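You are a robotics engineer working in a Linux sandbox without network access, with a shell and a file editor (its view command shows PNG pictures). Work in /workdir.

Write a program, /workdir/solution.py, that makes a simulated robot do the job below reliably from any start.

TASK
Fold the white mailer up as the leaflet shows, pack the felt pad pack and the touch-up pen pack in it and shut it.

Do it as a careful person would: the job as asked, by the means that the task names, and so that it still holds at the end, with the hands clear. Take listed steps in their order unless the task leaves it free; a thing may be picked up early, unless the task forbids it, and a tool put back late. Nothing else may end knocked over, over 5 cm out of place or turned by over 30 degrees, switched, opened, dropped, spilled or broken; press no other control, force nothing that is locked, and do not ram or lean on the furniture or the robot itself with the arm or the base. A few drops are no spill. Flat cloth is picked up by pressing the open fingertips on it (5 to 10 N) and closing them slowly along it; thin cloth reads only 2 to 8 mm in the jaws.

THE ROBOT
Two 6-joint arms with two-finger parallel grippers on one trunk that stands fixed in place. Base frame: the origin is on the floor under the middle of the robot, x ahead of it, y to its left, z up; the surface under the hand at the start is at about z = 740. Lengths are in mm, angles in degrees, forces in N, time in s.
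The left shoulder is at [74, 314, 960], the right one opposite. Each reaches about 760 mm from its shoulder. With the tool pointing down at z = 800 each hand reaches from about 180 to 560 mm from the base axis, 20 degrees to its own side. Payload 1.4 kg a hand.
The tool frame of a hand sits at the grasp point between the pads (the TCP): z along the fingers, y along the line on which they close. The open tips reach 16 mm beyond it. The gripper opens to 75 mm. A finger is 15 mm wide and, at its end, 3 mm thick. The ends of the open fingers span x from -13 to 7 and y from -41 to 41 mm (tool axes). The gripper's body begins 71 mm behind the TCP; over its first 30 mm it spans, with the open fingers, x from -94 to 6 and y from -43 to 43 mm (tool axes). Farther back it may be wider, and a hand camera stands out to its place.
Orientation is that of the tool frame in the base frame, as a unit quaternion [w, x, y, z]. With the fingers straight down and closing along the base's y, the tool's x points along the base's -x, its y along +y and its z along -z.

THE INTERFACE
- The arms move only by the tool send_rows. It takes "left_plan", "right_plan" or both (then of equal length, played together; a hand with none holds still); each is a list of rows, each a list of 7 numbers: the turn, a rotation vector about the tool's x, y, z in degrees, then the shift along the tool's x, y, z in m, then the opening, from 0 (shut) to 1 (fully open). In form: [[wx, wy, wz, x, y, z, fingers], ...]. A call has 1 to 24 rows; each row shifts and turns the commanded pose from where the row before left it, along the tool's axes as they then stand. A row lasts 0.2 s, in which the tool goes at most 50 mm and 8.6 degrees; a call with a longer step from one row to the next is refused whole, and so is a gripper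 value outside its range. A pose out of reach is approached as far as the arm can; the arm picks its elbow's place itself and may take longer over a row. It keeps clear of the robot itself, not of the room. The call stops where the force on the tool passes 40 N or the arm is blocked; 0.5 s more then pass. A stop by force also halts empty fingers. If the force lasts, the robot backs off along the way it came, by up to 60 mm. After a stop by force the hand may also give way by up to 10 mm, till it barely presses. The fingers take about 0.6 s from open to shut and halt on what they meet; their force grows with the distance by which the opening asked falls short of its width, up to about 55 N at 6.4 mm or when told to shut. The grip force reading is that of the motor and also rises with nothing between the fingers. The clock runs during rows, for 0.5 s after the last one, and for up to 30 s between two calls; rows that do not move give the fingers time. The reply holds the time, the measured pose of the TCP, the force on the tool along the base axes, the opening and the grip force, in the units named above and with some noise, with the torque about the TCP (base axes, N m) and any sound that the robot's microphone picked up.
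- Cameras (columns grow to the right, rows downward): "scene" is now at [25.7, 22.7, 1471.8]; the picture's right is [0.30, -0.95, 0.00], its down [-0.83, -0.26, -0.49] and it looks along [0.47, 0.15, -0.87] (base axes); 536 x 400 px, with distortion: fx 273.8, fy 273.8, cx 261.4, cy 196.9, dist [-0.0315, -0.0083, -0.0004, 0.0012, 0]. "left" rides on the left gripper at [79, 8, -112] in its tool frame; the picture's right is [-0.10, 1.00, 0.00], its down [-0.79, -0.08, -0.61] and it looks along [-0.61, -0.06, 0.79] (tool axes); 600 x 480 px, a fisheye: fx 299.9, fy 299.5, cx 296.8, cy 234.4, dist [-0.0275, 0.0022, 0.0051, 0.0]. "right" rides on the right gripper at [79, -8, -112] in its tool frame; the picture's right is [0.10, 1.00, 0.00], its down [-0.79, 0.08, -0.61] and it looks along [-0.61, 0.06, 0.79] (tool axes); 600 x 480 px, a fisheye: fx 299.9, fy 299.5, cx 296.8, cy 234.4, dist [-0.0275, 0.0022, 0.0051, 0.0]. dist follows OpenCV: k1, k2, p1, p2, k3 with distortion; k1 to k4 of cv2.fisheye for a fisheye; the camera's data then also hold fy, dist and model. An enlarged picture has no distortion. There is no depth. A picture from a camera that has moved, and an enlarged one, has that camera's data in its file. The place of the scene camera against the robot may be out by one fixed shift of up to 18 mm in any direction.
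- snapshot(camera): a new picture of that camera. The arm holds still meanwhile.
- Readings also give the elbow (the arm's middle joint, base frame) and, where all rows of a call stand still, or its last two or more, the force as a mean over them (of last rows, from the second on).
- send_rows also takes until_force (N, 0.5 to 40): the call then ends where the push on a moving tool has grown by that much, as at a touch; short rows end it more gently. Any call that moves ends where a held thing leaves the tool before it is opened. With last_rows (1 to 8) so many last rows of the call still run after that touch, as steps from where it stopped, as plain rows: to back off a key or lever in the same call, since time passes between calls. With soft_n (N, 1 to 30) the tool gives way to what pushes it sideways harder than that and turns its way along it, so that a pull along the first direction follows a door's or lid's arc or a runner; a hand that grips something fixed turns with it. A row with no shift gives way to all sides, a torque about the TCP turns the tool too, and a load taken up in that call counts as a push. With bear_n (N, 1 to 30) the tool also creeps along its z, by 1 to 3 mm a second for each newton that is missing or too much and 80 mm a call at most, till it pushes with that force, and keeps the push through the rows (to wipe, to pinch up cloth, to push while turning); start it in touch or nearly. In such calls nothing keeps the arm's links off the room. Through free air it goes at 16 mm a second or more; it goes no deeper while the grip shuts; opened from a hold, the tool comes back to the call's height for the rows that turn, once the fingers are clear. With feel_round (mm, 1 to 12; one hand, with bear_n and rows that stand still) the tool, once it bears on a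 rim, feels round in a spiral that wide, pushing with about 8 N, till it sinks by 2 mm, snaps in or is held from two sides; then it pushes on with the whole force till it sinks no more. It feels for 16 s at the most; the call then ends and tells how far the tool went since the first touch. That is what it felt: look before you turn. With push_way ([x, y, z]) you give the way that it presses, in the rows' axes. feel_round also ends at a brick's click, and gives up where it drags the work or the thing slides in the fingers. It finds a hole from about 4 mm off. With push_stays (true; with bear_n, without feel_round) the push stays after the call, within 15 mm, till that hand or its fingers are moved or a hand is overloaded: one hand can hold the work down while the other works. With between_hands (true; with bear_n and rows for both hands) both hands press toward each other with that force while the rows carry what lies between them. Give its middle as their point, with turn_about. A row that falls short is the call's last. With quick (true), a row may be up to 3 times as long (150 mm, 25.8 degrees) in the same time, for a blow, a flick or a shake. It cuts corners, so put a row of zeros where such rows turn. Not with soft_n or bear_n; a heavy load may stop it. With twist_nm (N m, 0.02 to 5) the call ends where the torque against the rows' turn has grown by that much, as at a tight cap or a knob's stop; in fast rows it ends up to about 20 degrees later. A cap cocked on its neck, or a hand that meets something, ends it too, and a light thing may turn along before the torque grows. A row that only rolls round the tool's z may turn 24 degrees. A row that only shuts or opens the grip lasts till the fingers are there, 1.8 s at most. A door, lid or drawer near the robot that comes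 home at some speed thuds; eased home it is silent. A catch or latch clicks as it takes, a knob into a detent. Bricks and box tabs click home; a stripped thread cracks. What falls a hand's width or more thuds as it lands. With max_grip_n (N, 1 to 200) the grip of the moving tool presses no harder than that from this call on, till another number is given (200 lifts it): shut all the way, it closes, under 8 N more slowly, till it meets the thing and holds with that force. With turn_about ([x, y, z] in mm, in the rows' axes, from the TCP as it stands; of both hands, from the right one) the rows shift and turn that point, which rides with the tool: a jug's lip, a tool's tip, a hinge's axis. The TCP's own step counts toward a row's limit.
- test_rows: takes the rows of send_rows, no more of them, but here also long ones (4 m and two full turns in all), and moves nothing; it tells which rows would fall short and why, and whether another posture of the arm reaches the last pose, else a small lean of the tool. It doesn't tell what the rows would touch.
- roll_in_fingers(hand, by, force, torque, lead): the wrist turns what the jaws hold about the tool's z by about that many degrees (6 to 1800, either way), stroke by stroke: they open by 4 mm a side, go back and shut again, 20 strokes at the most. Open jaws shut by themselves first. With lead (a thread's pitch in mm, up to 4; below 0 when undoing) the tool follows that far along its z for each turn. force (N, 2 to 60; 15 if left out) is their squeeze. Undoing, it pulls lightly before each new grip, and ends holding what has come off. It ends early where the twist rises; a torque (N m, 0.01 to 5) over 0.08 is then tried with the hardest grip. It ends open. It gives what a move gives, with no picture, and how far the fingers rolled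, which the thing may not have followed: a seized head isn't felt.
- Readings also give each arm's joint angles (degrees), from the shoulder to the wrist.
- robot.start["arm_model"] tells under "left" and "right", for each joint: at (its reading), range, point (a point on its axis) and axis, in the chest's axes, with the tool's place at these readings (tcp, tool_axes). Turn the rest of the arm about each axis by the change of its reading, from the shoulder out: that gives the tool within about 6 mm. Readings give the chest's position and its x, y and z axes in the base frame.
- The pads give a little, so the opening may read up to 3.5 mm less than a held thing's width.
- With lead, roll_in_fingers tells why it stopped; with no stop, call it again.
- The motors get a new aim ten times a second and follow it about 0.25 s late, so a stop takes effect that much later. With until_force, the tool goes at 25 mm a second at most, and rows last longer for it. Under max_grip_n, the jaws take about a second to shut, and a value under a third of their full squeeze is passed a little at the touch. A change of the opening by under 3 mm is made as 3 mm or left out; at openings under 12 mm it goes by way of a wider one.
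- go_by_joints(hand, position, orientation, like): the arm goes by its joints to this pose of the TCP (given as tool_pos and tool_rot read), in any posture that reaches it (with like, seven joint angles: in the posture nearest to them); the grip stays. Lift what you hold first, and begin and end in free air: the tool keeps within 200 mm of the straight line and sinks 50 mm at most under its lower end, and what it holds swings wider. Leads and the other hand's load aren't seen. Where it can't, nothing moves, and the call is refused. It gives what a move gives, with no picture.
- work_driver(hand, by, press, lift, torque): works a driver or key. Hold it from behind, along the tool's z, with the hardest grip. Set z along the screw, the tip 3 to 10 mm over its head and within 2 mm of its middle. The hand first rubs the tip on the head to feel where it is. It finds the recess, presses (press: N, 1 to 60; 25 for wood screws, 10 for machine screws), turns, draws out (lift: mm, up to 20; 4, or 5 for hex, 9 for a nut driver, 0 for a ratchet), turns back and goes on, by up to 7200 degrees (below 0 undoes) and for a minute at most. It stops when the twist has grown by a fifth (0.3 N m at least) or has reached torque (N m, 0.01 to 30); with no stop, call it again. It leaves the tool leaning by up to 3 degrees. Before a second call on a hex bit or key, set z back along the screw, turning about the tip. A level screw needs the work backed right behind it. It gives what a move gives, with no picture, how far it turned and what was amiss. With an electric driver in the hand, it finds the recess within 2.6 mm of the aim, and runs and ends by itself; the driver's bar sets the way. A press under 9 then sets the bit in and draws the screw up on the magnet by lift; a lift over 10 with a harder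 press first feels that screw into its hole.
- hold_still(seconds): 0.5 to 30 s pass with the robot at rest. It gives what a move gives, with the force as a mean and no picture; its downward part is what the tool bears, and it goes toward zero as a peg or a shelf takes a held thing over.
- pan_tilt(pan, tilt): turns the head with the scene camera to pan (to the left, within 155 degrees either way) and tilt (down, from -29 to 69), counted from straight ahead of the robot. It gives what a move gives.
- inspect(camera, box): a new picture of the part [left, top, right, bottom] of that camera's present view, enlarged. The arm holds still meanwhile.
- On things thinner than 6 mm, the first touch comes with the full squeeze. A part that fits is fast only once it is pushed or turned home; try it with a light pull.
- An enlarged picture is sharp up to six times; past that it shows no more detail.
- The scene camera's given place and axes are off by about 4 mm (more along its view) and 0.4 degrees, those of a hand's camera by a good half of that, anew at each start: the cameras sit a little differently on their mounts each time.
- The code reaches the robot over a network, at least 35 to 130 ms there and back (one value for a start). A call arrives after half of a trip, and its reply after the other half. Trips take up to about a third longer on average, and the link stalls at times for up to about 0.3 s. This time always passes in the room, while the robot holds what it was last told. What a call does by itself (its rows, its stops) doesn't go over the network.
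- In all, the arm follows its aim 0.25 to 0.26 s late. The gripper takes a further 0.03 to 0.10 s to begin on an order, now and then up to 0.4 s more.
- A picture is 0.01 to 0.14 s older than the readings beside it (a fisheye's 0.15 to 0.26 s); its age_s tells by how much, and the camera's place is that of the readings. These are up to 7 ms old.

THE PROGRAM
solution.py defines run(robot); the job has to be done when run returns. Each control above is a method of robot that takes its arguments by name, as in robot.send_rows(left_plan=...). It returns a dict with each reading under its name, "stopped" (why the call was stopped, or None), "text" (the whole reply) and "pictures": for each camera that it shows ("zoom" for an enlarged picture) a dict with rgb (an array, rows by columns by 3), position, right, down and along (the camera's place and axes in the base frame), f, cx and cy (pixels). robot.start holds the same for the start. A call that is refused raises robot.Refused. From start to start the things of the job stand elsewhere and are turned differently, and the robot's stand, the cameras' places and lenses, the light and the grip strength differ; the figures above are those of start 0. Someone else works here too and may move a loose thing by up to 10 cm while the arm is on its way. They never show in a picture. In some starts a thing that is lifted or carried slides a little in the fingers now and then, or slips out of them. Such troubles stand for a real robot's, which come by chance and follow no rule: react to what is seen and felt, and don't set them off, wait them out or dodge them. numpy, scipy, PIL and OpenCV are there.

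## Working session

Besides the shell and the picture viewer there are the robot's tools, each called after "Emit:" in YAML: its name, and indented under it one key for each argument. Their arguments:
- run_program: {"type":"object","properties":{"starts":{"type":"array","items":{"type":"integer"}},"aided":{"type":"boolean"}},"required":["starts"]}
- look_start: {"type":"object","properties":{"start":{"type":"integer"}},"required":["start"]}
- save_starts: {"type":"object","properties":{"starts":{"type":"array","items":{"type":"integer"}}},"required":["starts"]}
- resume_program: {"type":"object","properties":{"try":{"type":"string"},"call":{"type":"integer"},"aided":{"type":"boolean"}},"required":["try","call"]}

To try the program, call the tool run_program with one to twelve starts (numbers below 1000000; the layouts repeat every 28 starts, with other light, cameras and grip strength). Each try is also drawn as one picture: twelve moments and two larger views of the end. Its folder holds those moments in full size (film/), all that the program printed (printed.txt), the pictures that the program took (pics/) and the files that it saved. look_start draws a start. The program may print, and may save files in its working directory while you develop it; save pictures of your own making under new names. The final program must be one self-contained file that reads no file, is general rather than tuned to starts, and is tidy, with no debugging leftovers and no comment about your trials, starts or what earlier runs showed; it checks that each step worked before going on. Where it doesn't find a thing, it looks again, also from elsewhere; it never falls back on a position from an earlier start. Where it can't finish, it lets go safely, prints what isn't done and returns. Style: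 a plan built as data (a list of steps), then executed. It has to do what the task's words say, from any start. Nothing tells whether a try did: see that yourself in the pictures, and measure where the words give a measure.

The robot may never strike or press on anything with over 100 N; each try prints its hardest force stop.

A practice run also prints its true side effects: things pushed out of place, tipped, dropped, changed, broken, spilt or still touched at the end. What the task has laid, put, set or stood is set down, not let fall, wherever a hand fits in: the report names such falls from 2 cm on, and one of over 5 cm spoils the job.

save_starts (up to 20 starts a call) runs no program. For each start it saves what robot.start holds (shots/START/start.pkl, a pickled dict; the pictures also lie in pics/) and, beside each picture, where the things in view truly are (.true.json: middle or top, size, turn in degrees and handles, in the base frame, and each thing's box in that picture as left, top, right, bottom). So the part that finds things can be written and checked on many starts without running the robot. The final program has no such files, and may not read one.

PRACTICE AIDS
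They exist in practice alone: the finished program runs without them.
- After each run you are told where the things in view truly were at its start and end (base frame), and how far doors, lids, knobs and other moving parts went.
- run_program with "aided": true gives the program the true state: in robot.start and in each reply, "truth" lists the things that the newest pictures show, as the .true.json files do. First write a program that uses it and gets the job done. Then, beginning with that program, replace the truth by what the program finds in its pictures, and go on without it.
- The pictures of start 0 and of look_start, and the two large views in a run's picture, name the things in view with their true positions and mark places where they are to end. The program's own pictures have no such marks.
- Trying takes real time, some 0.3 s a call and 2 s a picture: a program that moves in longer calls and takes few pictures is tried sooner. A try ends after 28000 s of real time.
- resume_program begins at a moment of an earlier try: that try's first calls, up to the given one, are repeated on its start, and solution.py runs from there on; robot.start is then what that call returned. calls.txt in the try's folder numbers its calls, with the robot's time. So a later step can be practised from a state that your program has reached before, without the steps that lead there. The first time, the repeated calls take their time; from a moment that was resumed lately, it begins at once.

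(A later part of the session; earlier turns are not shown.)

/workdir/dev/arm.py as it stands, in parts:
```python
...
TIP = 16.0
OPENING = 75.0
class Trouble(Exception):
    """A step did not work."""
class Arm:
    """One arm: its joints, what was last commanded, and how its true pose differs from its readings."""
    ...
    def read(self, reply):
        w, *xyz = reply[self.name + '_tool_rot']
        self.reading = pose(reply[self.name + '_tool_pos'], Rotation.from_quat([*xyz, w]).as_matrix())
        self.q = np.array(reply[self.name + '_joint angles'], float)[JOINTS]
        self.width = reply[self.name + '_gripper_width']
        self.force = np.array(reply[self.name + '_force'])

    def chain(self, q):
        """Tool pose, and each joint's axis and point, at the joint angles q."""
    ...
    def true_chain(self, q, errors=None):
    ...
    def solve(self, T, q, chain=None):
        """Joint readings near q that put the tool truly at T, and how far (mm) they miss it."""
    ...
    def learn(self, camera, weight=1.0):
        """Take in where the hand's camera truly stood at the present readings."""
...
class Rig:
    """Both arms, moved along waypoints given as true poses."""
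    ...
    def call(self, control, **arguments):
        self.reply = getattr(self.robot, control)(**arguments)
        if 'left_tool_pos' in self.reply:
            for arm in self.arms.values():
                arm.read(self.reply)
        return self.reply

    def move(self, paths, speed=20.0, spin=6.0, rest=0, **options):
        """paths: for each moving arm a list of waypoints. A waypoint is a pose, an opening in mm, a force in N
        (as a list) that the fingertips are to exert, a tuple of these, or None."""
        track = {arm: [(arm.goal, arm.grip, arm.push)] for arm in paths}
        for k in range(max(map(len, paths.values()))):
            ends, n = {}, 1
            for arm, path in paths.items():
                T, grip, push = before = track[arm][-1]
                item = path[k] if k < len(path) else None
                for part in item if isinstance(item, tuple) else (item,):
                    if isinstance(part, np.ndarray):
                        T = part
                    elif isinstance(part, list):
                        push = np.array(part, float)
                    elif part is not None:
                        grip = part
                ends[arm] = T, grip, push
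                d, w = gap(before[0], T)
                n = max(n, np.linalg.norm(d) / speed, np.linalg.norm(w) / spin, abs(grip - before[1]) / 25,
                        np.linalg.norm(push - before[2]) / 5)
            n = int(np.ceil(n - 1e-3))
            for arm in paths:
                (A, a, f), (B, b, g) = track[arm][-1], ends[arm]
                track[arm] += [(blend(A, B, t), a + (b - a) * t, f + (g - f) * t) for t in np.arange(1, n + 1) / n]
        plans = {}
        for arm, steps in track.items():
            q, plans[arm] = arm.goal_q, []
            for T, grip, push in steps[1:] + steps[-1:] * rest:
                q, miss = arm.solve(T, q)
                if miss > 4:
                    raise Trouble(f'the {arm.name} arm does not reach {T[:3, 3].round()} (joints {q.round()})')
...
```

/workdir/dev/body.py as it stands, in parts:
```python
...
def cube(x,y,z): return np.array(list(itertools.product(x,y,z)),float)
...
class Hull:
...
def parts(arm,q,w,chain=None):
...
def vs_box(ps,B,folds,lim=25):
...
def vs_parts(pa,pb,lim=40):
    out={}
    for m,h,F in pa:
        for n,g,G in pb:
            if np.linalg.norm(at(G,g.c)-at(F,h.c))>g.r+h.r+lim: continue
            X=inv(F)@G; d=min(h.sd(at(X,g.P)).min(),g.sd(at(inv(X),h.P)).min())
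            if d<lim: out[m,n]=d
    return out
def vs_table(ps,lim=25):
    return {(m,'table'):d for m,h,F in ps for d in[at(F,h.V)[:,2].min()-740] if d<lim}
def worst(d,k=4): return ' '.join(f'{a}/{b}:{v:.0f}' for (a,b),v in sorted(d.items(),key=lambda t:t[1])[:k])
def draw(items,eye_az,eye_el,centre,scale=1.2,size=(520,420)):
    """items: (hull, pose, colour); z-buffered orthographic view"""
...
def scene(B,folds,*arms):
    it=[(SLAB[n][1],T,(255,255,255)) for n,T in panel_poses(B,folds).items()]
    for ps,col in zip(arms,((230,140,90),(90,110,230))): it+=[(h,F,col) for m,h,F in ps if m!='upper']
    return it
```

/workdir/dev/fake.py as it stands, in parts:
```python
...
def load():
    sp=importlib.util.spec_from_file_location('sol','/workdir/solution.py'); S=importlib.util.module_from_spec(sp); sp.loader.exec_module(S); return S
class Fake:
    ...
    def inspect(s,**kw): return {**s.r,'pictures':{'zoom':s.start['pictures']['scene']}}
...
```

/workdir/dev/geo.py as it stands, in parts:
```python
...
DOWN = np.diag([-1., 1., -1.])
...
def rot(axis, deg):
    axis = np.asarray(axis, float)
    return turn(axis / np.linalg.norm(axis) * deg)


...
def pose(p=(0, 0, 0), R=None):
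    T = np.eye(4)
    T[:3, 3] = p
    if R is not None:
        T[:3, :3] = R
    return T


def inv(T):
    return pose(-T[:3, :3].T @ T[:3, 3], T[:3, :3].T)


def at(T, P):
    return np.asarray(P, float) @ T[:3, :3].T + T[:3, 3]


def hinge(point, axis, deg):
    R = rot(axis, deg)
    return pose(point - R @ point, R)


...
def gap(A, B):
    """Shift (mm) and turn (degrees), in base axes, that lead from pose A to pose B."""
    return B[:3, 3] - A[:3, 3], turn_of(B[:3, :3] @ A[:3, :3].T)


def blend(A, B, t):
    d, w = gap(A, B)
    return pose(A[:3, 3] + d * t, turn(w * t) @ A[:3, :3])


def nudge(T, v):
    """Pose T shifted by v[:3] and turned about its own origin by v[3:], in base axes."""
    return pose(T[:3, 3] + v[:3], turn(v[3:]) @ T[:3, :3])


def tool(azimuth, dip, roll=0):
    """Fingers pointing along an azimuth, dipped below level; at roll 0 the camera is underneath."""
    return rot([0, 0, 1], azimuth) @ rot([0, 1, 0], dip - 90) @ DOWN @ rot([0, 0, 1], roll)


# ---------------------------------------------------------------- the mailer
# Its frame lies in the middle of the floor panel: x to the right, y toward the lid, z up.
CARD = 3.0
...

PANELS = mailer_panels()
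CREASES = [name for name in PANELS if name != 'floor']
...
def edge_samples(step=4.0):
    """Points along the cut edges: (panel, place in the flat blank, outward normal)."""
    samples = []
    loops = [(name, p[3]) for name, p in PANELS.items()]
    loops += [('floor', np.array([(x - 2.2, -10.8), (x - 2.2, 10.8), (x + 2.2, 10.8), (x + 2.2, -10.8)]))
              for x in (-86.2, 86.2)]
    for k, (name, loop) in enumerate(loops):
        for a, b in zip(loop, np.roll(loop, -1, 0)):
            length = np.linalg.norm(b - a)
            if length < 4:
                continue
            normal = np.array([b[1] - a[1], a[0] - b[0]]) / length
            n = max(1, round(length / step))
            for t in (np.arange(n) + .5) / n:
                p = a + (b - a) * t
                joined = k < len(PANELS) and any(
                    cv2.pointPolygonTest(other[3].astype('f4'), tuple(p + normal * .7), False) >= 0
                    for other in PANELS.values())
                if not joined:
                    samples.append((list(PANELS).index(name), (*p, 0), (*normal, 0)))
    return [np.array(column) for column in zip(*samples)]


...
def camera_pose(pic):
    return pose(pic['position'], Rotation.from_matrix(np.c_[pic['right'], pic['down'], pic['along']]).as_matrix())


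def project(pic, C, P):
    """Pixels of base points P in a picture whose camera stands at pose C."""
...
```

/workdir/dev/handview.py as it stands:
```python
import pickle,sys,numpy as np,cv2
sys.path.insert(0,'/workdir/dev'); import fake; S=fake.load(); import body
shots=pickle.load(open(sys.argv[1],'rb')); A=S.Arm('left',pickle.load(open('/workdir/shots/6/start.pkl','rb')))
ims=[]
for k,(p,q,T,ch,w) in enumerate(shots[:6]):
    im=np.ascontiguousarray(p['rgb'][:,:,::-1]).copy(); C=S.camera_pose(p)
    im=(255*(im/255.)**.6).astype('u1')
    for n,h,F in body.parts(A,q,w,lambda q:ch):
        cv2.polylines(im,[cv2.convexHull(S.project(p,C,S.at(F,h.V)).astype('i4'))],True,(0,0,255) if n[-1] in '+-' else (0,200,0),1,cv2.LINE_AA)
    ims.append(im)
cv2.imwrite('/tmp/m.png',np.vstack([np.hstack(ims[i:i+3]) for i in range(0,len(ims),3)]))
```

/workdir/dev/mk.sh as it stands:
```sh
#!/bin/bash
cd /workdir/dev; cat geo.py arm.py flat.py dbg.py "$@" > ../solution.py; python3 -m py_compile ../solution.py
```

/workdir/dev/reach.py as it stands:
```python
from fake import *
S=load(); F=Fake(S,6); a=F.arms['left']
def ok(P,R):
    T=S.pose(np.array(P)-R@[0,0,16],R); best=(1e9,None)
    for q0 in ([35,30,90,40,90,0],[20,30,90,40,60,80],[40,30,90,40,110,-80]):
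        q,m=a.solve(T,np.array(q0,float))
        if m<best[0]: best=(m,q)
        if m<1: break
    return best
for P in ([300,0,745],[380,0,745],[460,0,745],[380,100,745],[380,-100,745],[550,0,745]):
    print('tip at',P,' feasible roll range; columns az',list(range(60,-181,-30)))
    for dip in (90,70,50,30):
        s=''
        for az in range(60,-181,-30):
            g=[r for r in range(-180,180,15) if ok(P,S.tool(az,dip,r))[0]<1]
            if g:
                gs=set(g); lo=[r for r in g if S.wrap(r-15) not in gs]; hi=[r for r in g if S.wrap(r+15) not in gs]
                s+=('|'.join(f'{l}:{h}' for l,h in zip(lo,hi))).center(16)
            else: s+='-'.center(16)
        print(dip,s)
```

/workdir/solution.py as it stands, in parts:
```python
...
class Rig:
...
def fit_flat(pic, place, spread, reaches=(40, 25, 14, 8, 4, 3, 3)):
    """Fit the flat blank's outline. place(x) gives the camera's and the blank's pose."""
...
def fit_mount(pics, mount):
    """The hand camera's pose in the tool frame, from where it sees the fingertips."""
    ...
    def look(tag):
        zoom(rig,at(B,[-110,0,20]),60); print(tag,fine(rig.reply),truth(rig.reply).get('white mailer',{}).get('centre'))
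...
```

View /tmp/m.png

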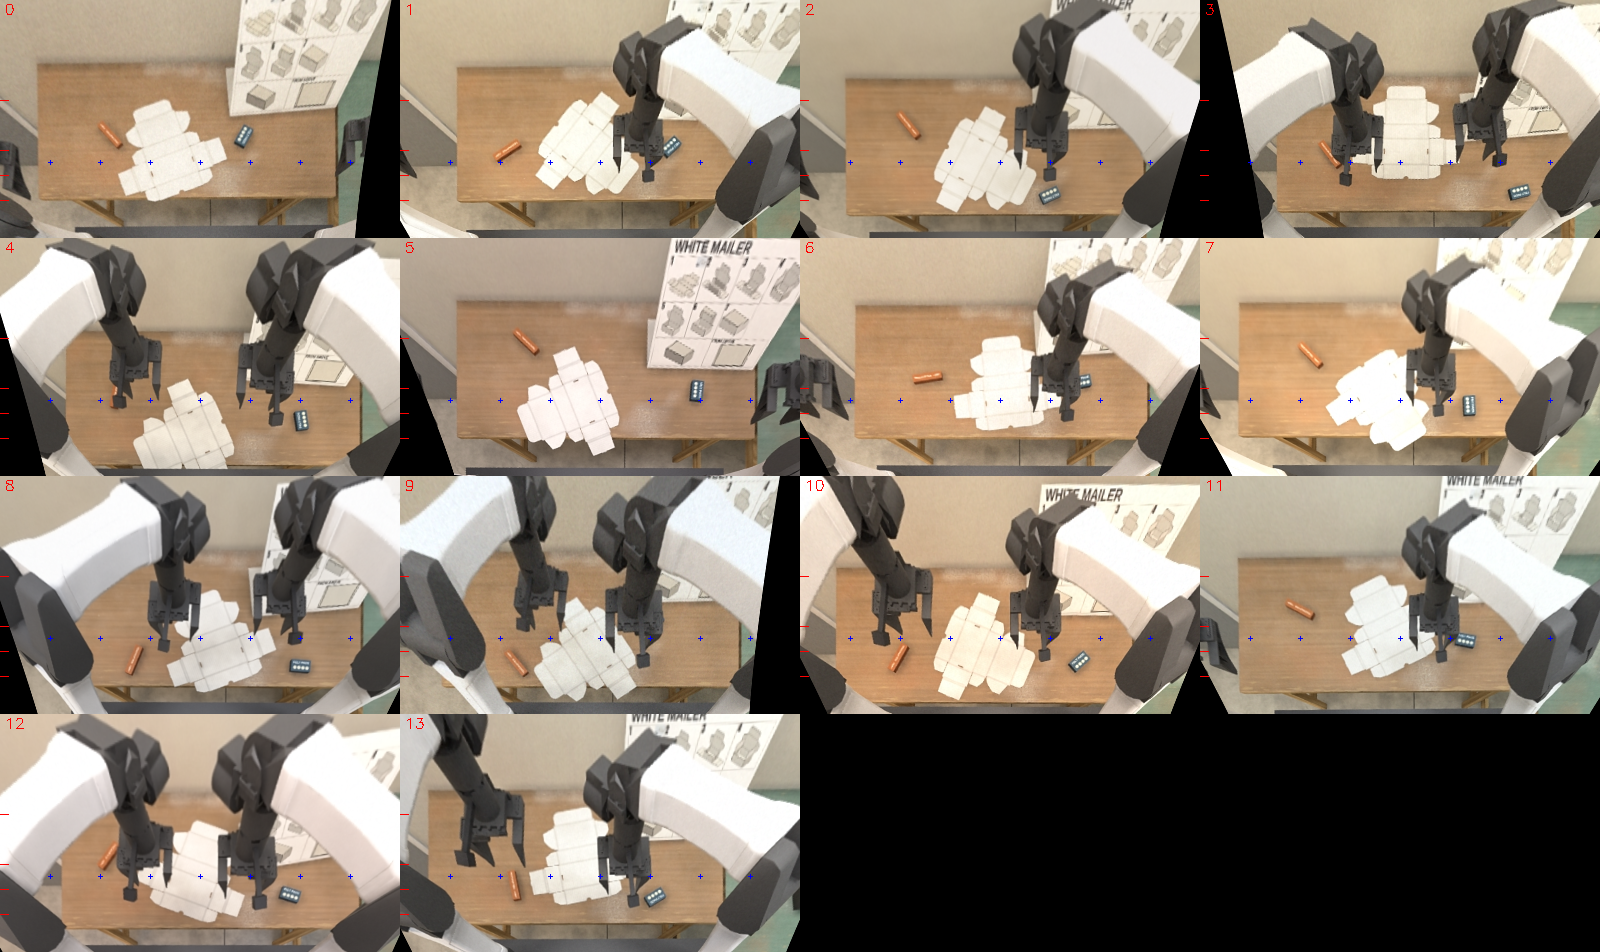

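```bash
cd /workdir; mkdir -p old; cp -r dev old/dev1; cd dev; mv cal?.py e*.py f?.py lib0.py reach.py tips.py handview.py ../old/
python3 - <<'E'
s=open('geo.py').read()
a=s.index("# Its frame lies"); b=s.index("PANELS = mailer_panels()")
s=s[:a]+'''# Its frame lies in the middle of the floor panel: x toward the lid, y to the left, z up.
CARD = 3.0


def mailer_panels():
    """name: (parent, point on the crease, crease axis, outline of the flat panel)"""
    def both(half):
        return half + [(x, -y) for x, y in half[::-1]]
    ear = [(54.5, 89.5), (54.5, 133), (58, 136.6), (91.5, 136.6), (106, 111.5), (107.2, 89.5)]
    wing = [(112, 81), (113.3, 90), (116.5, 98), (122.8, 107), (135, 118), (153.5, 130.3), (184.5, 130.3),
            (202, 81)]
    inner = [(48.7, 158), (46, 212.9), (9.5, 212.9), (8, 215.7)]
    panels = {
        'floor': (None, (0, 0), (0, 1), both([(-51.5, 93), (51.5, 93)])),
        'front': ('floor', (-51.5, 0), (0, 1), both([(-98.4, 0), (-99.9, 5.5), (-103.9, 9.5), (-109.4, 11),
                                                     (-109.4, 90.1), (-51.5, 90.1)])[:-1]),
        'back': ('floor', (51.5, 0), (0, -1), both([(51.5, 90.1), (109.5, 90.1)])),
        'lid': ('back', (109.5, 0), (0, -1), both([(109.5, 82.4), (208.4, 82.4)])),
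        'tuck': ('lid', (208.4, 0), (0, -1), both([(208.4, 77.1), (238, 77.1), (246, 75.5), (253.5, 71),
                                                   (258.2, 63.5), (259.8, 55)])),
    }
    for side, s in (('left ', 1), ('right ', -1)):
        for name, parent, y, outline in (
                ('front ear', 'front', 89.5, [(-x, y) for x, y in ear]),
                ('back ear', 'back', 89.5, ear),
                ('wing', 'lid', 81, wing),
                ('outer', 'floor', 93, [(-53, 93), (-53, 151), (53, 151), (53, 93)]),
                ('top', side + 'outer', 151, [(-49, 151), (-48.7, 158), (48.7, 158), (49, 151)]),
                ('inner', side + 'top', 158, inner + [(-x, y) for x, y in inner[::-1]])):
            panels[side + name] = (parent, (0, s * y), (s, 0), [(u, s * v) for u, v in outline])
    out = {}
    for name, (parent, point, axis, outline) in panels.items():
        outline = np.array(outline, float)
        if cv2.contourArea(outline.astype('f4'), True) < 0:
            outline = outline[::-1]
        out[name] = (parent, np.array([*point, 0.]), np.array([*axis, 0.]), outline)
    return out


'''+s[b:]
s=s.replace("""np.array([(x - 2.2, -10.8), (x - 2.2, 10.8), (x + 2.2, 10.8), (x + 2.2, -10.8)]))
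              for x in (-86.2, 86.2)]""","""np.array([(-10.8, y - 2.2), (-10.8, y + 2.2), (10.8, y + 2.2), (10.8, y - 2.2)]))
              for y in (-86.2, 86.2)]""")
open('geo.py','w').write(s)
s=open('arm.py').read()
s=s.replace("                    elif part is not None:\n","                    elif isinstance(part, (int, float)):\n")
s=s.replace("            n = int(np.ceil(n - 1e-3))\n","            n = int(np.ceil(n - 1e-3))\n            self.note(paths, k, n)\n")
s=s.replace("    def move(self","    def note(self, *_):\n        pass\n\n    def move(self")
open('arm.py','w').write(s)
E
cat > dbg.py <<'E'


import pickle, time, base64, zlib
np.set_printoptions(precision=1, suppress=True, linewidth=170)
NAMES={'front wall':'front','back wall':'back','lid':'lid','tuck flap':'tuck',**{s+a:s+b for s in('left ','right ') for a,b in(('front ear','front ear'),('back ear','back ear'),('lid wing','wing'),('outer wall','outer'),('wall top','top'),('inner wall','inner'))}}
def truth(r):
    return {NAMES.get(k,k):t for t in r.get('truth',[]) for k in[t['name'].replace('white mailer ','')]}
def true_box(r,old=None):
    th=truth(r)
    if 'white mailer' not in th: return old
    m=th['white mailer']; nm={'front':(-51.5,0),'back':(51.5,0),'left outer':(0,93),'right outer':(0,-93)}
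    A=[(v,th[k]['pivot'][:2]) for k,v in nm.items() if k in th]+[((0,0),m['centre'][:2])]
    x=least_squares(lambda x:np.r_[np.ravel([at(pose([x[0],x[1],0],rot([0,0,1],x[2])),[*a,0])[:2]-b for a,b in A]),x[2]-m['yaw']-90],[*m['centre'][:2],m['yaw']+90]).x
    return pose([*x[:2],741.4],rot([0,0,1],x[2]))
def zoom(rig,P,half):
    cam=rig.scene; u,v=project(cam,camera_pose(cam),np.array(P,float))
    return rig.call('inspect',camera='scene',box=[int(max(0,u-half)),int(max(0,v-half*.74)),int(min(536,u+half)),int(min(400,v+half*.74))])['pictures']['zoom']
def fine(r):
    th=truth(r); m=th.get('white mailer',{})
    return ' '.join(f"{''.join(w[0] for w in k.split()) if ' ' in k else k}={t['now']:.0f}" for k,t in sorted(th.items()) if 'now' in t and abs(t['now'])>1.5)+(f" @{m['centre'][0]:.0f},{m['centre'][1]:.0f},{m['centre'][2]:.0f} y{m['yaw']+90:.0f} t{m['tilt']}" if m else '')
def settle(rig):
    for _ in range(4):
        if all(np.abs(a.goal_q-a.q).max()<1.5 for a in rig.arms.values()): return
        before=[a.q for a in rig.arms.values()]; rig.call('hold_still',seconds=.6)
        if all(np.abs(a.q-b).max()<.15 for a,b in zip(rig.arms.values(),before)): return
def sight(rig,a,B,first=False,wide=False,quiet=False):
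    pic=rig.call('snapshot',camera=a.name)['pictures'][a.name]
    if first: a.mount=fit_mount([pic],a.mount)
    N=a.now; C,_,n,fr=fit_flat(pic,lambda x:(nudge(N,x)@a.mount,B),np.array([8,8,8,4,4,4.]),*([] if wide or first else [(8,4,3,3)]))
    if fr>.75 and n>60: a.learn(C)
    if not quiet: print('cal',a.name[0],n,round(fr,2),*gap(N,C@inv(a.mount)))
def calibrate(rig,B):
    L,R=rig.left,rig.right
    rig.move({a:[pose([250,a.side*420,950],DOWN)] for a in(L,R)},speed=45,spin=8)
    rig.call('pan_tilt',pan=0,tilt=60); rig.scene=rig.call('snapshot',camera='scene')['pictures']['scene']
    c=B[:3,3]
    for k,(dx,dy,dz,az,dip,roll) in enumerate([(-70,130,130,50,80,0),(-20,110,90,85,55,0),(-30,100,80,80,50,70),(-70,110,80,20,55,0),(-50,110,80,50,55,-60)]):
        rig.move({a:[pose(c+[dx,a.side*dy,dz],tool(-a.side*az,dip,-a.side*roll))] for a in(L,R)},speed=40,spin=8,rest=2); settle(rig)
        for a in(L,R): sight(rig,a,B,k==0,k<2,quiet=True)
def handzoom(rig,a,P,half=30):
    pic=rig.scene_hands[a.name]; u,v=project(pic,a.mount,np.array(P,float))
    return rig.call('inspect',camera=a.name,box=[int(u-half),int(v-half*.8),int(u+half),int(v+half*.8)])['pictures']['zoom']
E
cat > ops.py <<'E'


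# ---------------------------------------------------------------- the work
X, Y, Z = np.eye(3)
MIRROR = np.diag([1., -1, 1, 1])
END = (0, 0, TIP)


def swung(panel, deg, point):
    """Where a point of the flat blank gets to when this panel's crease is folded."""
    return at(hinge(*PANELS[panel][1:3], deg), point)


def along(t, keys, *values):
    return [np.interp(t, keys, v) for v in values]


class Job:
    """Poses and forces are written for the left hand, in the mailer's frame; the right hand mirrors them."""

    def __init__(self, robot):
        self.rig = Rig(robot)
        self.left, self.right = self.rig.left, self.rig.right
        self.box, self.folds = None, dict.fromkeys(CREASES, 0.)

    def other(self, arm):
        return self.left if arm is self.right else self.right

    def way(self, arm, point, R, spot=END, push=(0, 0, 0), grip=None, **expect):
        """The waypoint at which this spot of the hand lies at this point."""
        M = MIRROR if arm.side < 0 else np.eye(4)
        T = self.box @ M @ pose(point - R @ spot, R) @ M
        return T, grip, list((self.box @ M)[:3, :3] @ push), {k.replace('_', ' ').replace('my', arm.name): v for k, v in expect.items()}

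    def go(self, arm, *waypoints, **options):
        stopped = self.rig.move({arm: list(waypoints)}, **options)
        if stopped:
            raise Trouble(stopped)

    def press(self, arm, x, y, R, force, z=0.):
        """Hold the card down with the shut fingers."""
        spot = lowest(R, 0)
        self.go(arm, self.way(arm, [x, y, z + 35], R, spot, grip=0))
        self.go(arm, self.way(arm, [x, y, z + 1.5], R, spot), self.way(arm, [x, y, z + 1.5], R, spot, (0, 0, -force)), speed=8, rest=1)

    def unpress(self, arm, by=(0, 0, 40)):
        self.go(arm, [0, 0, 0], pose(self.box[:3, :3] @ (np.array(by) * [1, arm.side, 1])) @ arm.goal, speed=12)

    def stand_by(self, arm, **options):
        self.go(arm, self.way(arm, [-60, 230, 130], tool(-60, 55)), **{'speed': 35, 'spin': 8, **options})

    def crack_back(self):
        L, R = self.left, self.right
        lean = rot(Y, -4) @ tool(-90, 65)
        spot = lowest(lean, OPENING)
        self.go(L, self.way(L, [-120, 45, 70], lean, spot, grip=OPENING), self.way(L, [-119, 45, 9], lean, spot), rest=2)
        self.sight(L)
        self.press(R, 95, -15, tool(-65, 48), 24)
        self.go(L, self.way(L, [-116, 45, -1.4], lean, spot), [0, 0, -2], speed=4, rest=1)
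        self.go(L, self.way(L, [-110, 45, -1.4], lean, spot, (7, 0, -2)), speed=2, rest=2)

        def edge(a, force):
            tilt = hinge(np.array([51.5, 0, 0]), Y, a)
            return self.way(L, at(tilt, [-110, 45, -1.4]), lean, spot, tilt[:3, :3] @ [force, 0, min(1, a / 10)], tilt=a)
        self.go(L, *[edge(a, 7) for a in (2, 5, 10, 16, 22, 28, 34, 40, 45)], speed=6, rest=2)
        self.log('V')
        self.go(L, *[edge(a, 6) for a in (40, 34, 28, 22)], speed=7)
        self.go(L, [0, 0, 0], self.way(L, [-122, 45, 58], lean, spot, tilt=15), speed=6, rest=1)
        self.log('off', True)

    def front_way(self, a, r=46, force=0., **expect):
        lean, dip = along(a, [20, 60, 110, 165], [66, 55, 30, 15], [50, 50, 58, 62])
        return self.way(self.left, swung('front', a, [-51.5 - r, 40, -1.5]), rot(Y, -lean) @ tool(-90, dip),
                        (2, -17.5, TIP), rot(Y, a) @ [0, 0, force], 35, **expect)

    def start_front(self):
        L, R = self.left, self.right
        self.go(L, self.front_way(25, 95), self.front_way(12, 80), self.front_way(19, 42), speed=12)
        self.log('under')
        self.unpress(R, (0, 0, 45))
        hold = tool(-75, 48)
        self.go(R, self.way(R, [15, 45, 45], hold, lowest(hold, 0)))
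        self.go(R, self.way(R, [20, 45, 10], hold, lowest(hold, 0)), self.way(R, [20, 45, 1.5], hold, lowest(hold, 0), tilt=0, back=15, front=20),
                [0, 0, -18], speed=5, rest=1)
        self.log('down')
        self.go(L, *[self.front_way(a, force=3, front=a) for a in range(25, 76, 10)], speed=7, rest=2)
        self.log('front')
        self.go(L, *[self.front_way(a, front=max(a, 37)) for a in range(65, 24, -10)], self.front_way(25, 90), speed=8)
        self.log('off', True)

    def back_way(self, a, out=0., force=0., **expect):
        az, dip = along(a, [10, 90, 165], [-65, -80, -75], [22, 22, 30])
        return self.way(self.left, swung('back', a, [169, 108 + out, -9]), tool(az, dip, 90), END, rot(Y, -a) @ [0, 0, force], 0, **expect)

    def fold_back(self):
        L, R = self.left, self.right
        self.go(L, self.way(L, [-100, 170, 90], tool(-60, 35, 0)), self.way(L, [100, 190, 70], tool(-65, 25, 90), grip=0), self.back_way(11, 55), self.back_way(11))
        self.unpress(R)
        self.press(R, -28, 80, tool(-85, 33, 90), 14)
        self.log('under')
        for first, last in ((20, 90), (100, 130)):
            self.go(L, *[self.back_way(a, force=1, back=a) for a in range(first, last + 1, 10)], speed=12, rest=1)
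            self.log('back', True)
        self.unpress(R, (-5, 90, 12))
        self.go(L, *[self.back_way(a, force=1, back=a) for a in (140, 150, 158, 164)], speed=10, rest=3)
        self.log('back', True)
        self.go(L, *[self.back_way(a, back=max(a, 90)) for a in range(150, 69, -10)], self.back_way(70, 70), speed=12, rest=2)
        self.stand_by(R)
        self.look()

    def fold_front(self):
        L, R = self.left, self.right
        self.go(L, self.way(L, [0, 200, 110], tool(-70, 35, 60)), self.way(L, [-130, 130, 80], tool(-50, 30, 0)), self.front_way(30, 95), self.front_way(25))
        self.press(R, 25, 45, tool(-62, 52), 14)
        self.go(L, *[self.front_way(a, force=1.5, front=a) for a in range(35, 166, 10)], speed=7, rest=3)
        self.log('front', True)
        self.go(L, *[self.front_way(a, front=max(a, 90)) for a in range(155, 64, -10)], self.front_way(60, 80), speed=8)
        self.stand_by(L)
        self.look()


def lowest(R, opening):
    """The corner of the fingertips that is lowest in this orientation."""
    corners = np.array([[x, y, TIP] for x in (-6, 6) for y in (-opening / 2, opening / 2)])
    height = corners @ R[2]
    return corners[height < height.min() + .01].mean(0)


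PLAN = [('crack_back',), ('start_front',), ('fold_back',), ('fold_front',)]
E
cat > aided.py <<'E'


def _log(self,tag,pic=False):
    if pic: zoom(self.rig,at(self.box,[10,0,45]),80)
    o=' '.join(f"{a.name[0]}{at(inv(self.box)@a.now,END).round()}F{a.force.round()}" for a in self.rig.arms.values() if at(a.now,END)[2]<920)
    print(f"  {self.rig.calls} {tag}: {fine(self.rig.reply)} | {o}")
def _look(self):
    for P,h in(([10,70,45],55),([10,-70,45],55),([10,0,45],80)):
        zoom(self.rig,at(self.box,P),h)
        self.folds.update({k:t['now'] for k,t in truth(self.rig.reply).items() if 'now' in t})
    self.box=true_box(self.rig.reply,self.box)
    print('  look',self.box[:2,3],' '.join(f"{''.join(w[0] for w in k.split()) if ' ' in k else k}={v:.0f}" for k,v in self.folds.items() if abs(v)>1.5))
def _sight(self,a):
    settle(self.rig); sight(self.rig,a,self.box,quiet=True)
Job.log,Job.look,Job.sight=_log,_look,_sight
_call=Rig.call
def _counted(self,c,**k):
    self.calls+=1; return _call(self,c,**k)
Rig.call=_counted; Rig.calls=0
def dump(job):
    return {'arms':{n:a.__dict__ for n,a in job.rig.arms.items()},'job':{k:v for k,v in job.__dict__.items() if k not in('rig','left','right')},
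            'scene':{k:v for k,v in job.rig.scene.items() if k!='rgb'},'calls':job.rig.calls}
def restore(robot,st):
    job=Job.__new__(Job); rig=job.rig=Rig.__new__(Rig); rig.robot=robot; rig.reply=robot.start; rig.arms={}
    for n,d in st['arms'].items(): rig.arms[n]=Arm.__new__(Arm); rig.arms[n].__dict__.update(d)
    job.left=rig.left=rig.arms['left']; job.right=rig.right=rig.arms['right']; job.__dict__.update(st['job']); rig.scene=st['scene']; rig.calls=st['calls']
    return job
def run(robot):
    if STATE:
        job=restore(robot,pickle.loads(zlib.decompress(base64.b64decode(STATE))))
    else:
        job=Job(robot); job.box=true_box(robot.start); calibrate(job.rig,job.box)
        job.rig.move({a:[job.way(a,[-60,230,130],tool(-60,55))] for a in job.rig.arms.values()},speed=35,spin=8)
    for k,(name,*args) in list(enumerate(PLAN))[FIRST:LAST]:
        pickle.dump(dump(job),open(f'state{k}.pkl','wb')); print(f'== {k} {name} {args} call {job.rig.calls}')
        try: getattr(job,name)(*[job.rig.arms.get(a,a) for a in args])
        except Trouble as e: print('TROUBLE',e); job.log('end',True); return
    pickle.dump(dump(job),open(f'state{k+1}.pkl','wb')); print('== end call',job.rig.calls)
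E
cat > mk.py <<'E'
"""mk.py [run number] [first step] [last step]: build the aided practice program"""
import sys,glob,base64,zlib,pickle
a=sys.argv[1:]; run=a[0] if a else '-'; first=int(a[1]) if len(a)>1 else 0; last=int(a[2]) if len(a)>2 else 99
st=''
if run!='-':
    f=glob.glob(f'/workdir/runs/{int(run):03d}_*/state{first}.pkl')[0]; raw=open(f,'rb').read(); st=base64.b64encode(zlib.compress(raw)).decode(); print(f.split('/')[-2],'call',pickle.loads(raw)['calls'])
s=''.join(open(f'/workdir/dev/{n}.py').read() for n in('geo','arm','flat','dbg','ops','aided'))+f'STATE={st!r}; FIRST={first}; LAST={last}\n'
open('/workdir/solution.py','w').write(s); compile(s,'s','exec')
E
cat > dry.py <<'E'
"""dry.py first last [x y yaw] [p:rows]: clearances along the plan, offline"""
import sys,pickle,inspect,numpy as np,cv2,body
src=''.join(open(f'/workdir/dev/{n}.py').read() for n in('geo','arm','flat','dbg'))
exec(src); exec(compile(open('/workdir/dev/ops.py').read(),'ops','exec'))
a=[v for v in sys.argv[1:] if ':' not in v]; first,last=int(a[0]),int(a[1]); cx,cy,yaw=map(float,a[2:5]) if len(a)>2 else(450,0,0)
want=[int(k) for v in sys.argv[1:] if v[:2]=='p:' for k in v[2:].split(',')]; LIM=([float(v[2:]) for v in sys.argv[1:] if v[:2]=='l:']+[6])[0]
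class Robot: start=pickle.load(open('/workdir/shots/6/start.pkl','rb'))
job=Job(Robot); job.box=pose([cx,cy,741.4],rot(Z,yaw)); state={'tilt':0.}; queue=[]; row=0; step=-1; ims=[]
ROOM=[('chest',body.Hull(body.cube((-70,125),(-230,230),(860,915))),np.eye(4)),('plate',body.Hull(body.cube((-70,125),(-420,420),(880,905))),np.eye(4)),
      ('leaflet',body.Hull(np.array([(x,y,z) for y in(0,-420) for x,z in((0,0),(134,265),(193,0))],float)),pose([cx+90,cy-195,740]))]
def note(self,paths,k,n):
    new={}
    for p in paths.values():
        if k<len(p) and isinstance(p[k],tuple): new.update(next((v for v in p[k] if isinstance(v,dict)),{}))
    old=dict(state); state.update(new)
    queue.extend({key:old.get(key,0)+(v-old.get(key,0))*t for key,v in state.items()} for t in np.arange(1,n+1)/n)
def play(self,plans,**kw):
    global row
    near={}; n=max(map(len,plans.values())); r0=row; margin=(99,'')
    for i in range(n):
        for a,p in plans.items(): a.goal_q,a.grip,a.push=p[i]; a.q=a.goal_q; a.reading=a.chain(a.q)[0]; a.width=a.grip
        st=dict(queue[min(i,len(queue)-1)]); row+=1
        if not first<=step<=last: continue
        B=job.box
        if st['tilt']: B=B@hinge(np.array([51.5,0,0]),Y,st['tilt']); st['back']=max(st['tilt'],st.get('back',0))
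        ps={a:body.parts(a,a.goal_q,a.grip) for a in self.arms.values()}; d=body.vs_parts(*ps.values(),15); d={k:v-8 for k,v in d.items()}
        d={('L'+k[0],'R'+k[1]+'(-8)'):v for k,v in d.items()}
        for a in ps:
            if a not in plans and not any(queue[0].get(k)!=queue[-1].get(k) for k in queue[-1]): continue
            e={**body.vs_box(ps[a],B,st,LIM),**body.vs_table(ps[a]),**body.vs_parts([p for p in ps[a] if p[0]!='upper'],ROOM,20)}
            d.update({(a.name[0].upper()+m,t):v for (m,t),v in e.items() if m[:3]!='tip' or v<-2.5})
            m=np.minimum(a.q-a.range[:,0],a.range[:,1]-a.q); margin=min(margin,(m.min(),f'{a.name[0]}J{m.argmin()+1}'))
        for k,v in d.items():
            if v<LIM and v<near.get(k,(99,))[0]: near[k]=(v,row)
        if row in want:
            it=body.scene(B,st,*ps.values()); ims.append(np.hstack([body.draw(it,az,el,job.box[:3,3]+[0,0,70],1.0,(500,380)) for az,el in((180,12),(180,90),(110,15))])); cv2.putText(ims[-1],str(row),(3,15),0,.5,0)
    queue.clear()
    best={}
    for (m,t),(v,r) in sorted(near.items(),key=lambda t:t[1]): best.setdefault((m[0],t.rstrip('+-')),f'{m}/{t}:{v:.0f}@{r}')
    if near or margin[0]<8: print(f'   line {[f.lineno for f in inspect.stack() if f.filename=="ops"][-1]} rows {r0+1}-{row}:',' '.join(list(best.values())[:5]),f'{margin[1]} margin {margin[0]:.0f}' if margin[0]<8 else '')
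Rig.note,Rig.play=note,play; Rig.call=lambda *a,**k:{}
Job.log=Job.sight=lambda *a,**k:None
Job.look=lambda s:s.folds.update({k:v for k,v in state.items() if k!='tilt'})
job.rig.move({a:[pose([250,a.side*420,950],DOWN),job.way(a,[-60,230,130],tool(-60,55))] for a in job.rig.arms.values()})
try:
    for step,(name,*args) in list(enumerate(PLAN))[:last+1]:
        if step>=first: print(step,name,args,'row',row)
        getattr(job,name)(*[job.rig.arms.get(a,a) for a in args])
except Trouble as e: print('TROUBLE',e,[f.lineno for f in inspect.trace() if f.filename=='ops'])
print('rows',row)
if ims: cv2.imwrite('/tmp/m.png',np.vstack(ims))
E
rm -f fake.py mk.sh; time python3 dry.py 0 3
```

```text
0 crack_back [] row 27
   line 65 rows 81-106: Rcam/right outer:4@104 
   line 67 rows 107-118: Rcam/right outer:5@107 
1 start_front [] row 125
TROUBLE the left arm does not reach [312.  49. 803.] (joints [ 57.  38. 163. -87. 103. -64.]) [78, 36]
rows 125
real	0m2.254s
user	0m2.149s
sys	0m0.106s
```

```bash
cd /workdir/dev; cat > scan.py <<'E'
import sys,pickle,numpy as np,cv2,body
exec(''.join(open(f'/workdir/dev/{n}.py').read() for n in('geo','arm','flat','dbg','ops')))
class Robot: start=pickle.load(open('/workdir/shots/6/start.pkl','rb'))
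job=Job(Robot); L,R=job.left,job.right
ROOM=[('chest',body.Hull(body.cube((-70,125),(-420,420),(870,915))),np.eye(4))]
POSES=[(430,0),(460,0),(430,70),(460,70)]
def ik(a,T):
    q0=np.array([0,45,100,0,60,0.])*[a.side,1,1,1,a.side,a.side]
    q=a.solve(job.way(a,[-60,230,130],tool(-60,55))[0],np.array([10,40,100,0,80,20.])*[a.side,1,1,1,1,a.side])[0]
    H=a.true_chain(q)[0]
    for t in(.25,.5,.75,1): q,miss=a.solve(blend(H,T,t),q)
    return q,miss
def test(point,Rt,spot=END,grip=0,folds={},arm=None,poses=POSES,other=None,tilt=0):
    a=arm or L; jm=99; d={}
    for c in poses:
        job.box=pose([*c,741.4]); q,miss=ik(a,job.way(a,np.array(point,float),Rt,np.array(spot,float))[0])
        m=np.minimum(q-a.range[:,0],a.range[:,1]-q); 
        if miss>1: return -1,'J%d'%(m.argmin()+1),{}
        if m.min()<jm: jm,j=m.min(),m.argmin()+1
        ps=body.parts(a,q,grip)
        e={**body.vs_parts([p for p in ps if p[0]!='upper'],ROOM,30)}
        if c==poses[0]:
            e.update({k:v for k,v in {**body.vs_box(ps,job.box@hinge(np.array([51.5,0,0]),Y,tilt),folds),**body.vs_table(ps)}.items() if k[0][:3]!='tip' or v<-2.5})
            if other:
                b=job.other(a); qb,_=ik(b,job.way(b,np.array(other[0],float),other[1])[0]); e.update(body.vs_parts(ps,body.parts(b,qb,0),25))
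        for k,v in e.items(): d[k]=min(v,d.get(k,99))
    return jm,'J%d'%j,d
def line(tag,r): print(tag,f'{r[1]}:{r[0]:.0f}',body.worst(r[2],3))
E
python3 - <<'E'
exec(open('/workdir/dev/scan.py').read())
print(L.range.T, R.range.T)
for x in(-97,-130):
  for lean in(50,60,70):
    for dip in(20,30,40,50,70):
        Rt=rot(Y,-lean)@tool(-90,dip); line(f'{x} {lean} {dip} z{Rt[:,2].round(2)}',test([x,40,20],Rt,(2,-17.5,16),35,{'back':15},tilt=15))
E
```

```text
[[-148.  -88.    2.  -88.    2. -118.]
 [ 173.  118.  175.   88.  178.  118.]] [[-148.  -88.    2.  -88.    2. -118.]
 [ 173.  118.  175.   88.  178.  118.]]
-97 50 20 z[ 0.3 -0.9 -0.2] J4:-1 
-97 50 30 z[ 0.4 -0.9 -0.3] J4:-1 
-97 50 40 z[ 0.5 -0.8 -0.4] J4:-1 
-97 50 50 z[ 0.6 -0.6 -0.5] J4:-1 
-97 50 70 z[ 0.7 -0.3 -0.6] J3:15 j4/chest:3 finger-/front:11 finger+/front:17
-97 60 20 z[ 0.3 -0.9 -0.2] J4:-1 
-97 60 30 z[ 0.4 -0.9 -0.2] J4:-1 
-97 60 40 z[ 0.6 -0.8 -0.3] J4:-1 
-97 60 50 z[ 0.7 -0.6 -0.4] J4:-1 
-97 60 70 z[ 0.8 -0.3 -0.5] J4:4 j4/chest:-21 fore/chest:-7 bracket/chest:7
-97 70 20 z[ 0.3 -0.9 -0.1] J3:-1 
-97 70 30 z[ 0.5 -0.9 -0.2] J3:-1 
-97 70 40 z[ 0.6 -0.8 -0.2] J3:-1 
-97 70 50 z[ 0.7 -0.6 -0.3] J4:-1 
-97 70 70 z[ 0.9 -0.3 -0.3] J4:-1 
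-130 50 20 z[ 0.3 -0.9 -0.2] J4:-1 
-130 50 30 z[ 0.4 -0.9 -0.3] J4:-1 
-130 50 40 z[ 0.5 -0.8 -0.4] J4:-1 
-130 50 50 z[ 0.6 -0.6 -0.5] J3:-1 
-130 50 70 z[ 0.7 -0.3 -0.6] J3:11 j4/chest:-13 motor/chest:2 bracket/chest:13
-130 60 20 z[ 0.3 -0.9 -0.2] J3:-1 
-130 60 30 z[ 0.4 -0.9 -0.2] J3:-1 
-130 60 40 z[ 0.6 -0.8 -0.3] J4:-1 
-130 60 50 z[ 0.7 -0.6 -0.4] J4:-1 
-130 60 70 z[ 0.8 -0.3 -0.5] J4:3 j4/chest:-28 fore/chest:-15 motor/chest:-12
-130 70 20 z[ 0.3 -0.9 -0.1] J3:-1 
-130 70 30 z[ 0.5 -0.9 -0.2] J3:-1 
-130 70 40 z[ 0.6 -0.8 -0.2] J3:-1 
-130 70 50 z[ 0.7 -0.6 -0.3] J4:-1 
-130 70 70 z[ 0.9 -0.3 -0.3] J4:-1 
```

```bash
cd /workdir; ls; wc -l dev/*.py
```

```text
__pycache__
dev
old
pics
runs
shots
solution.py
start0
   38 dev/aided.py
  187 dev/arm.py
   98 dev/body.py
   42 dev/dbg.py
   51 dev/dry.py
   60 dev/flat.py
  196 dev/geo.py
    8 dev/mk.py
   12 dev/mont.py
  129 dev/ops.py
   28 dev/scan.py
   27 dev/util.py
  876 total
```

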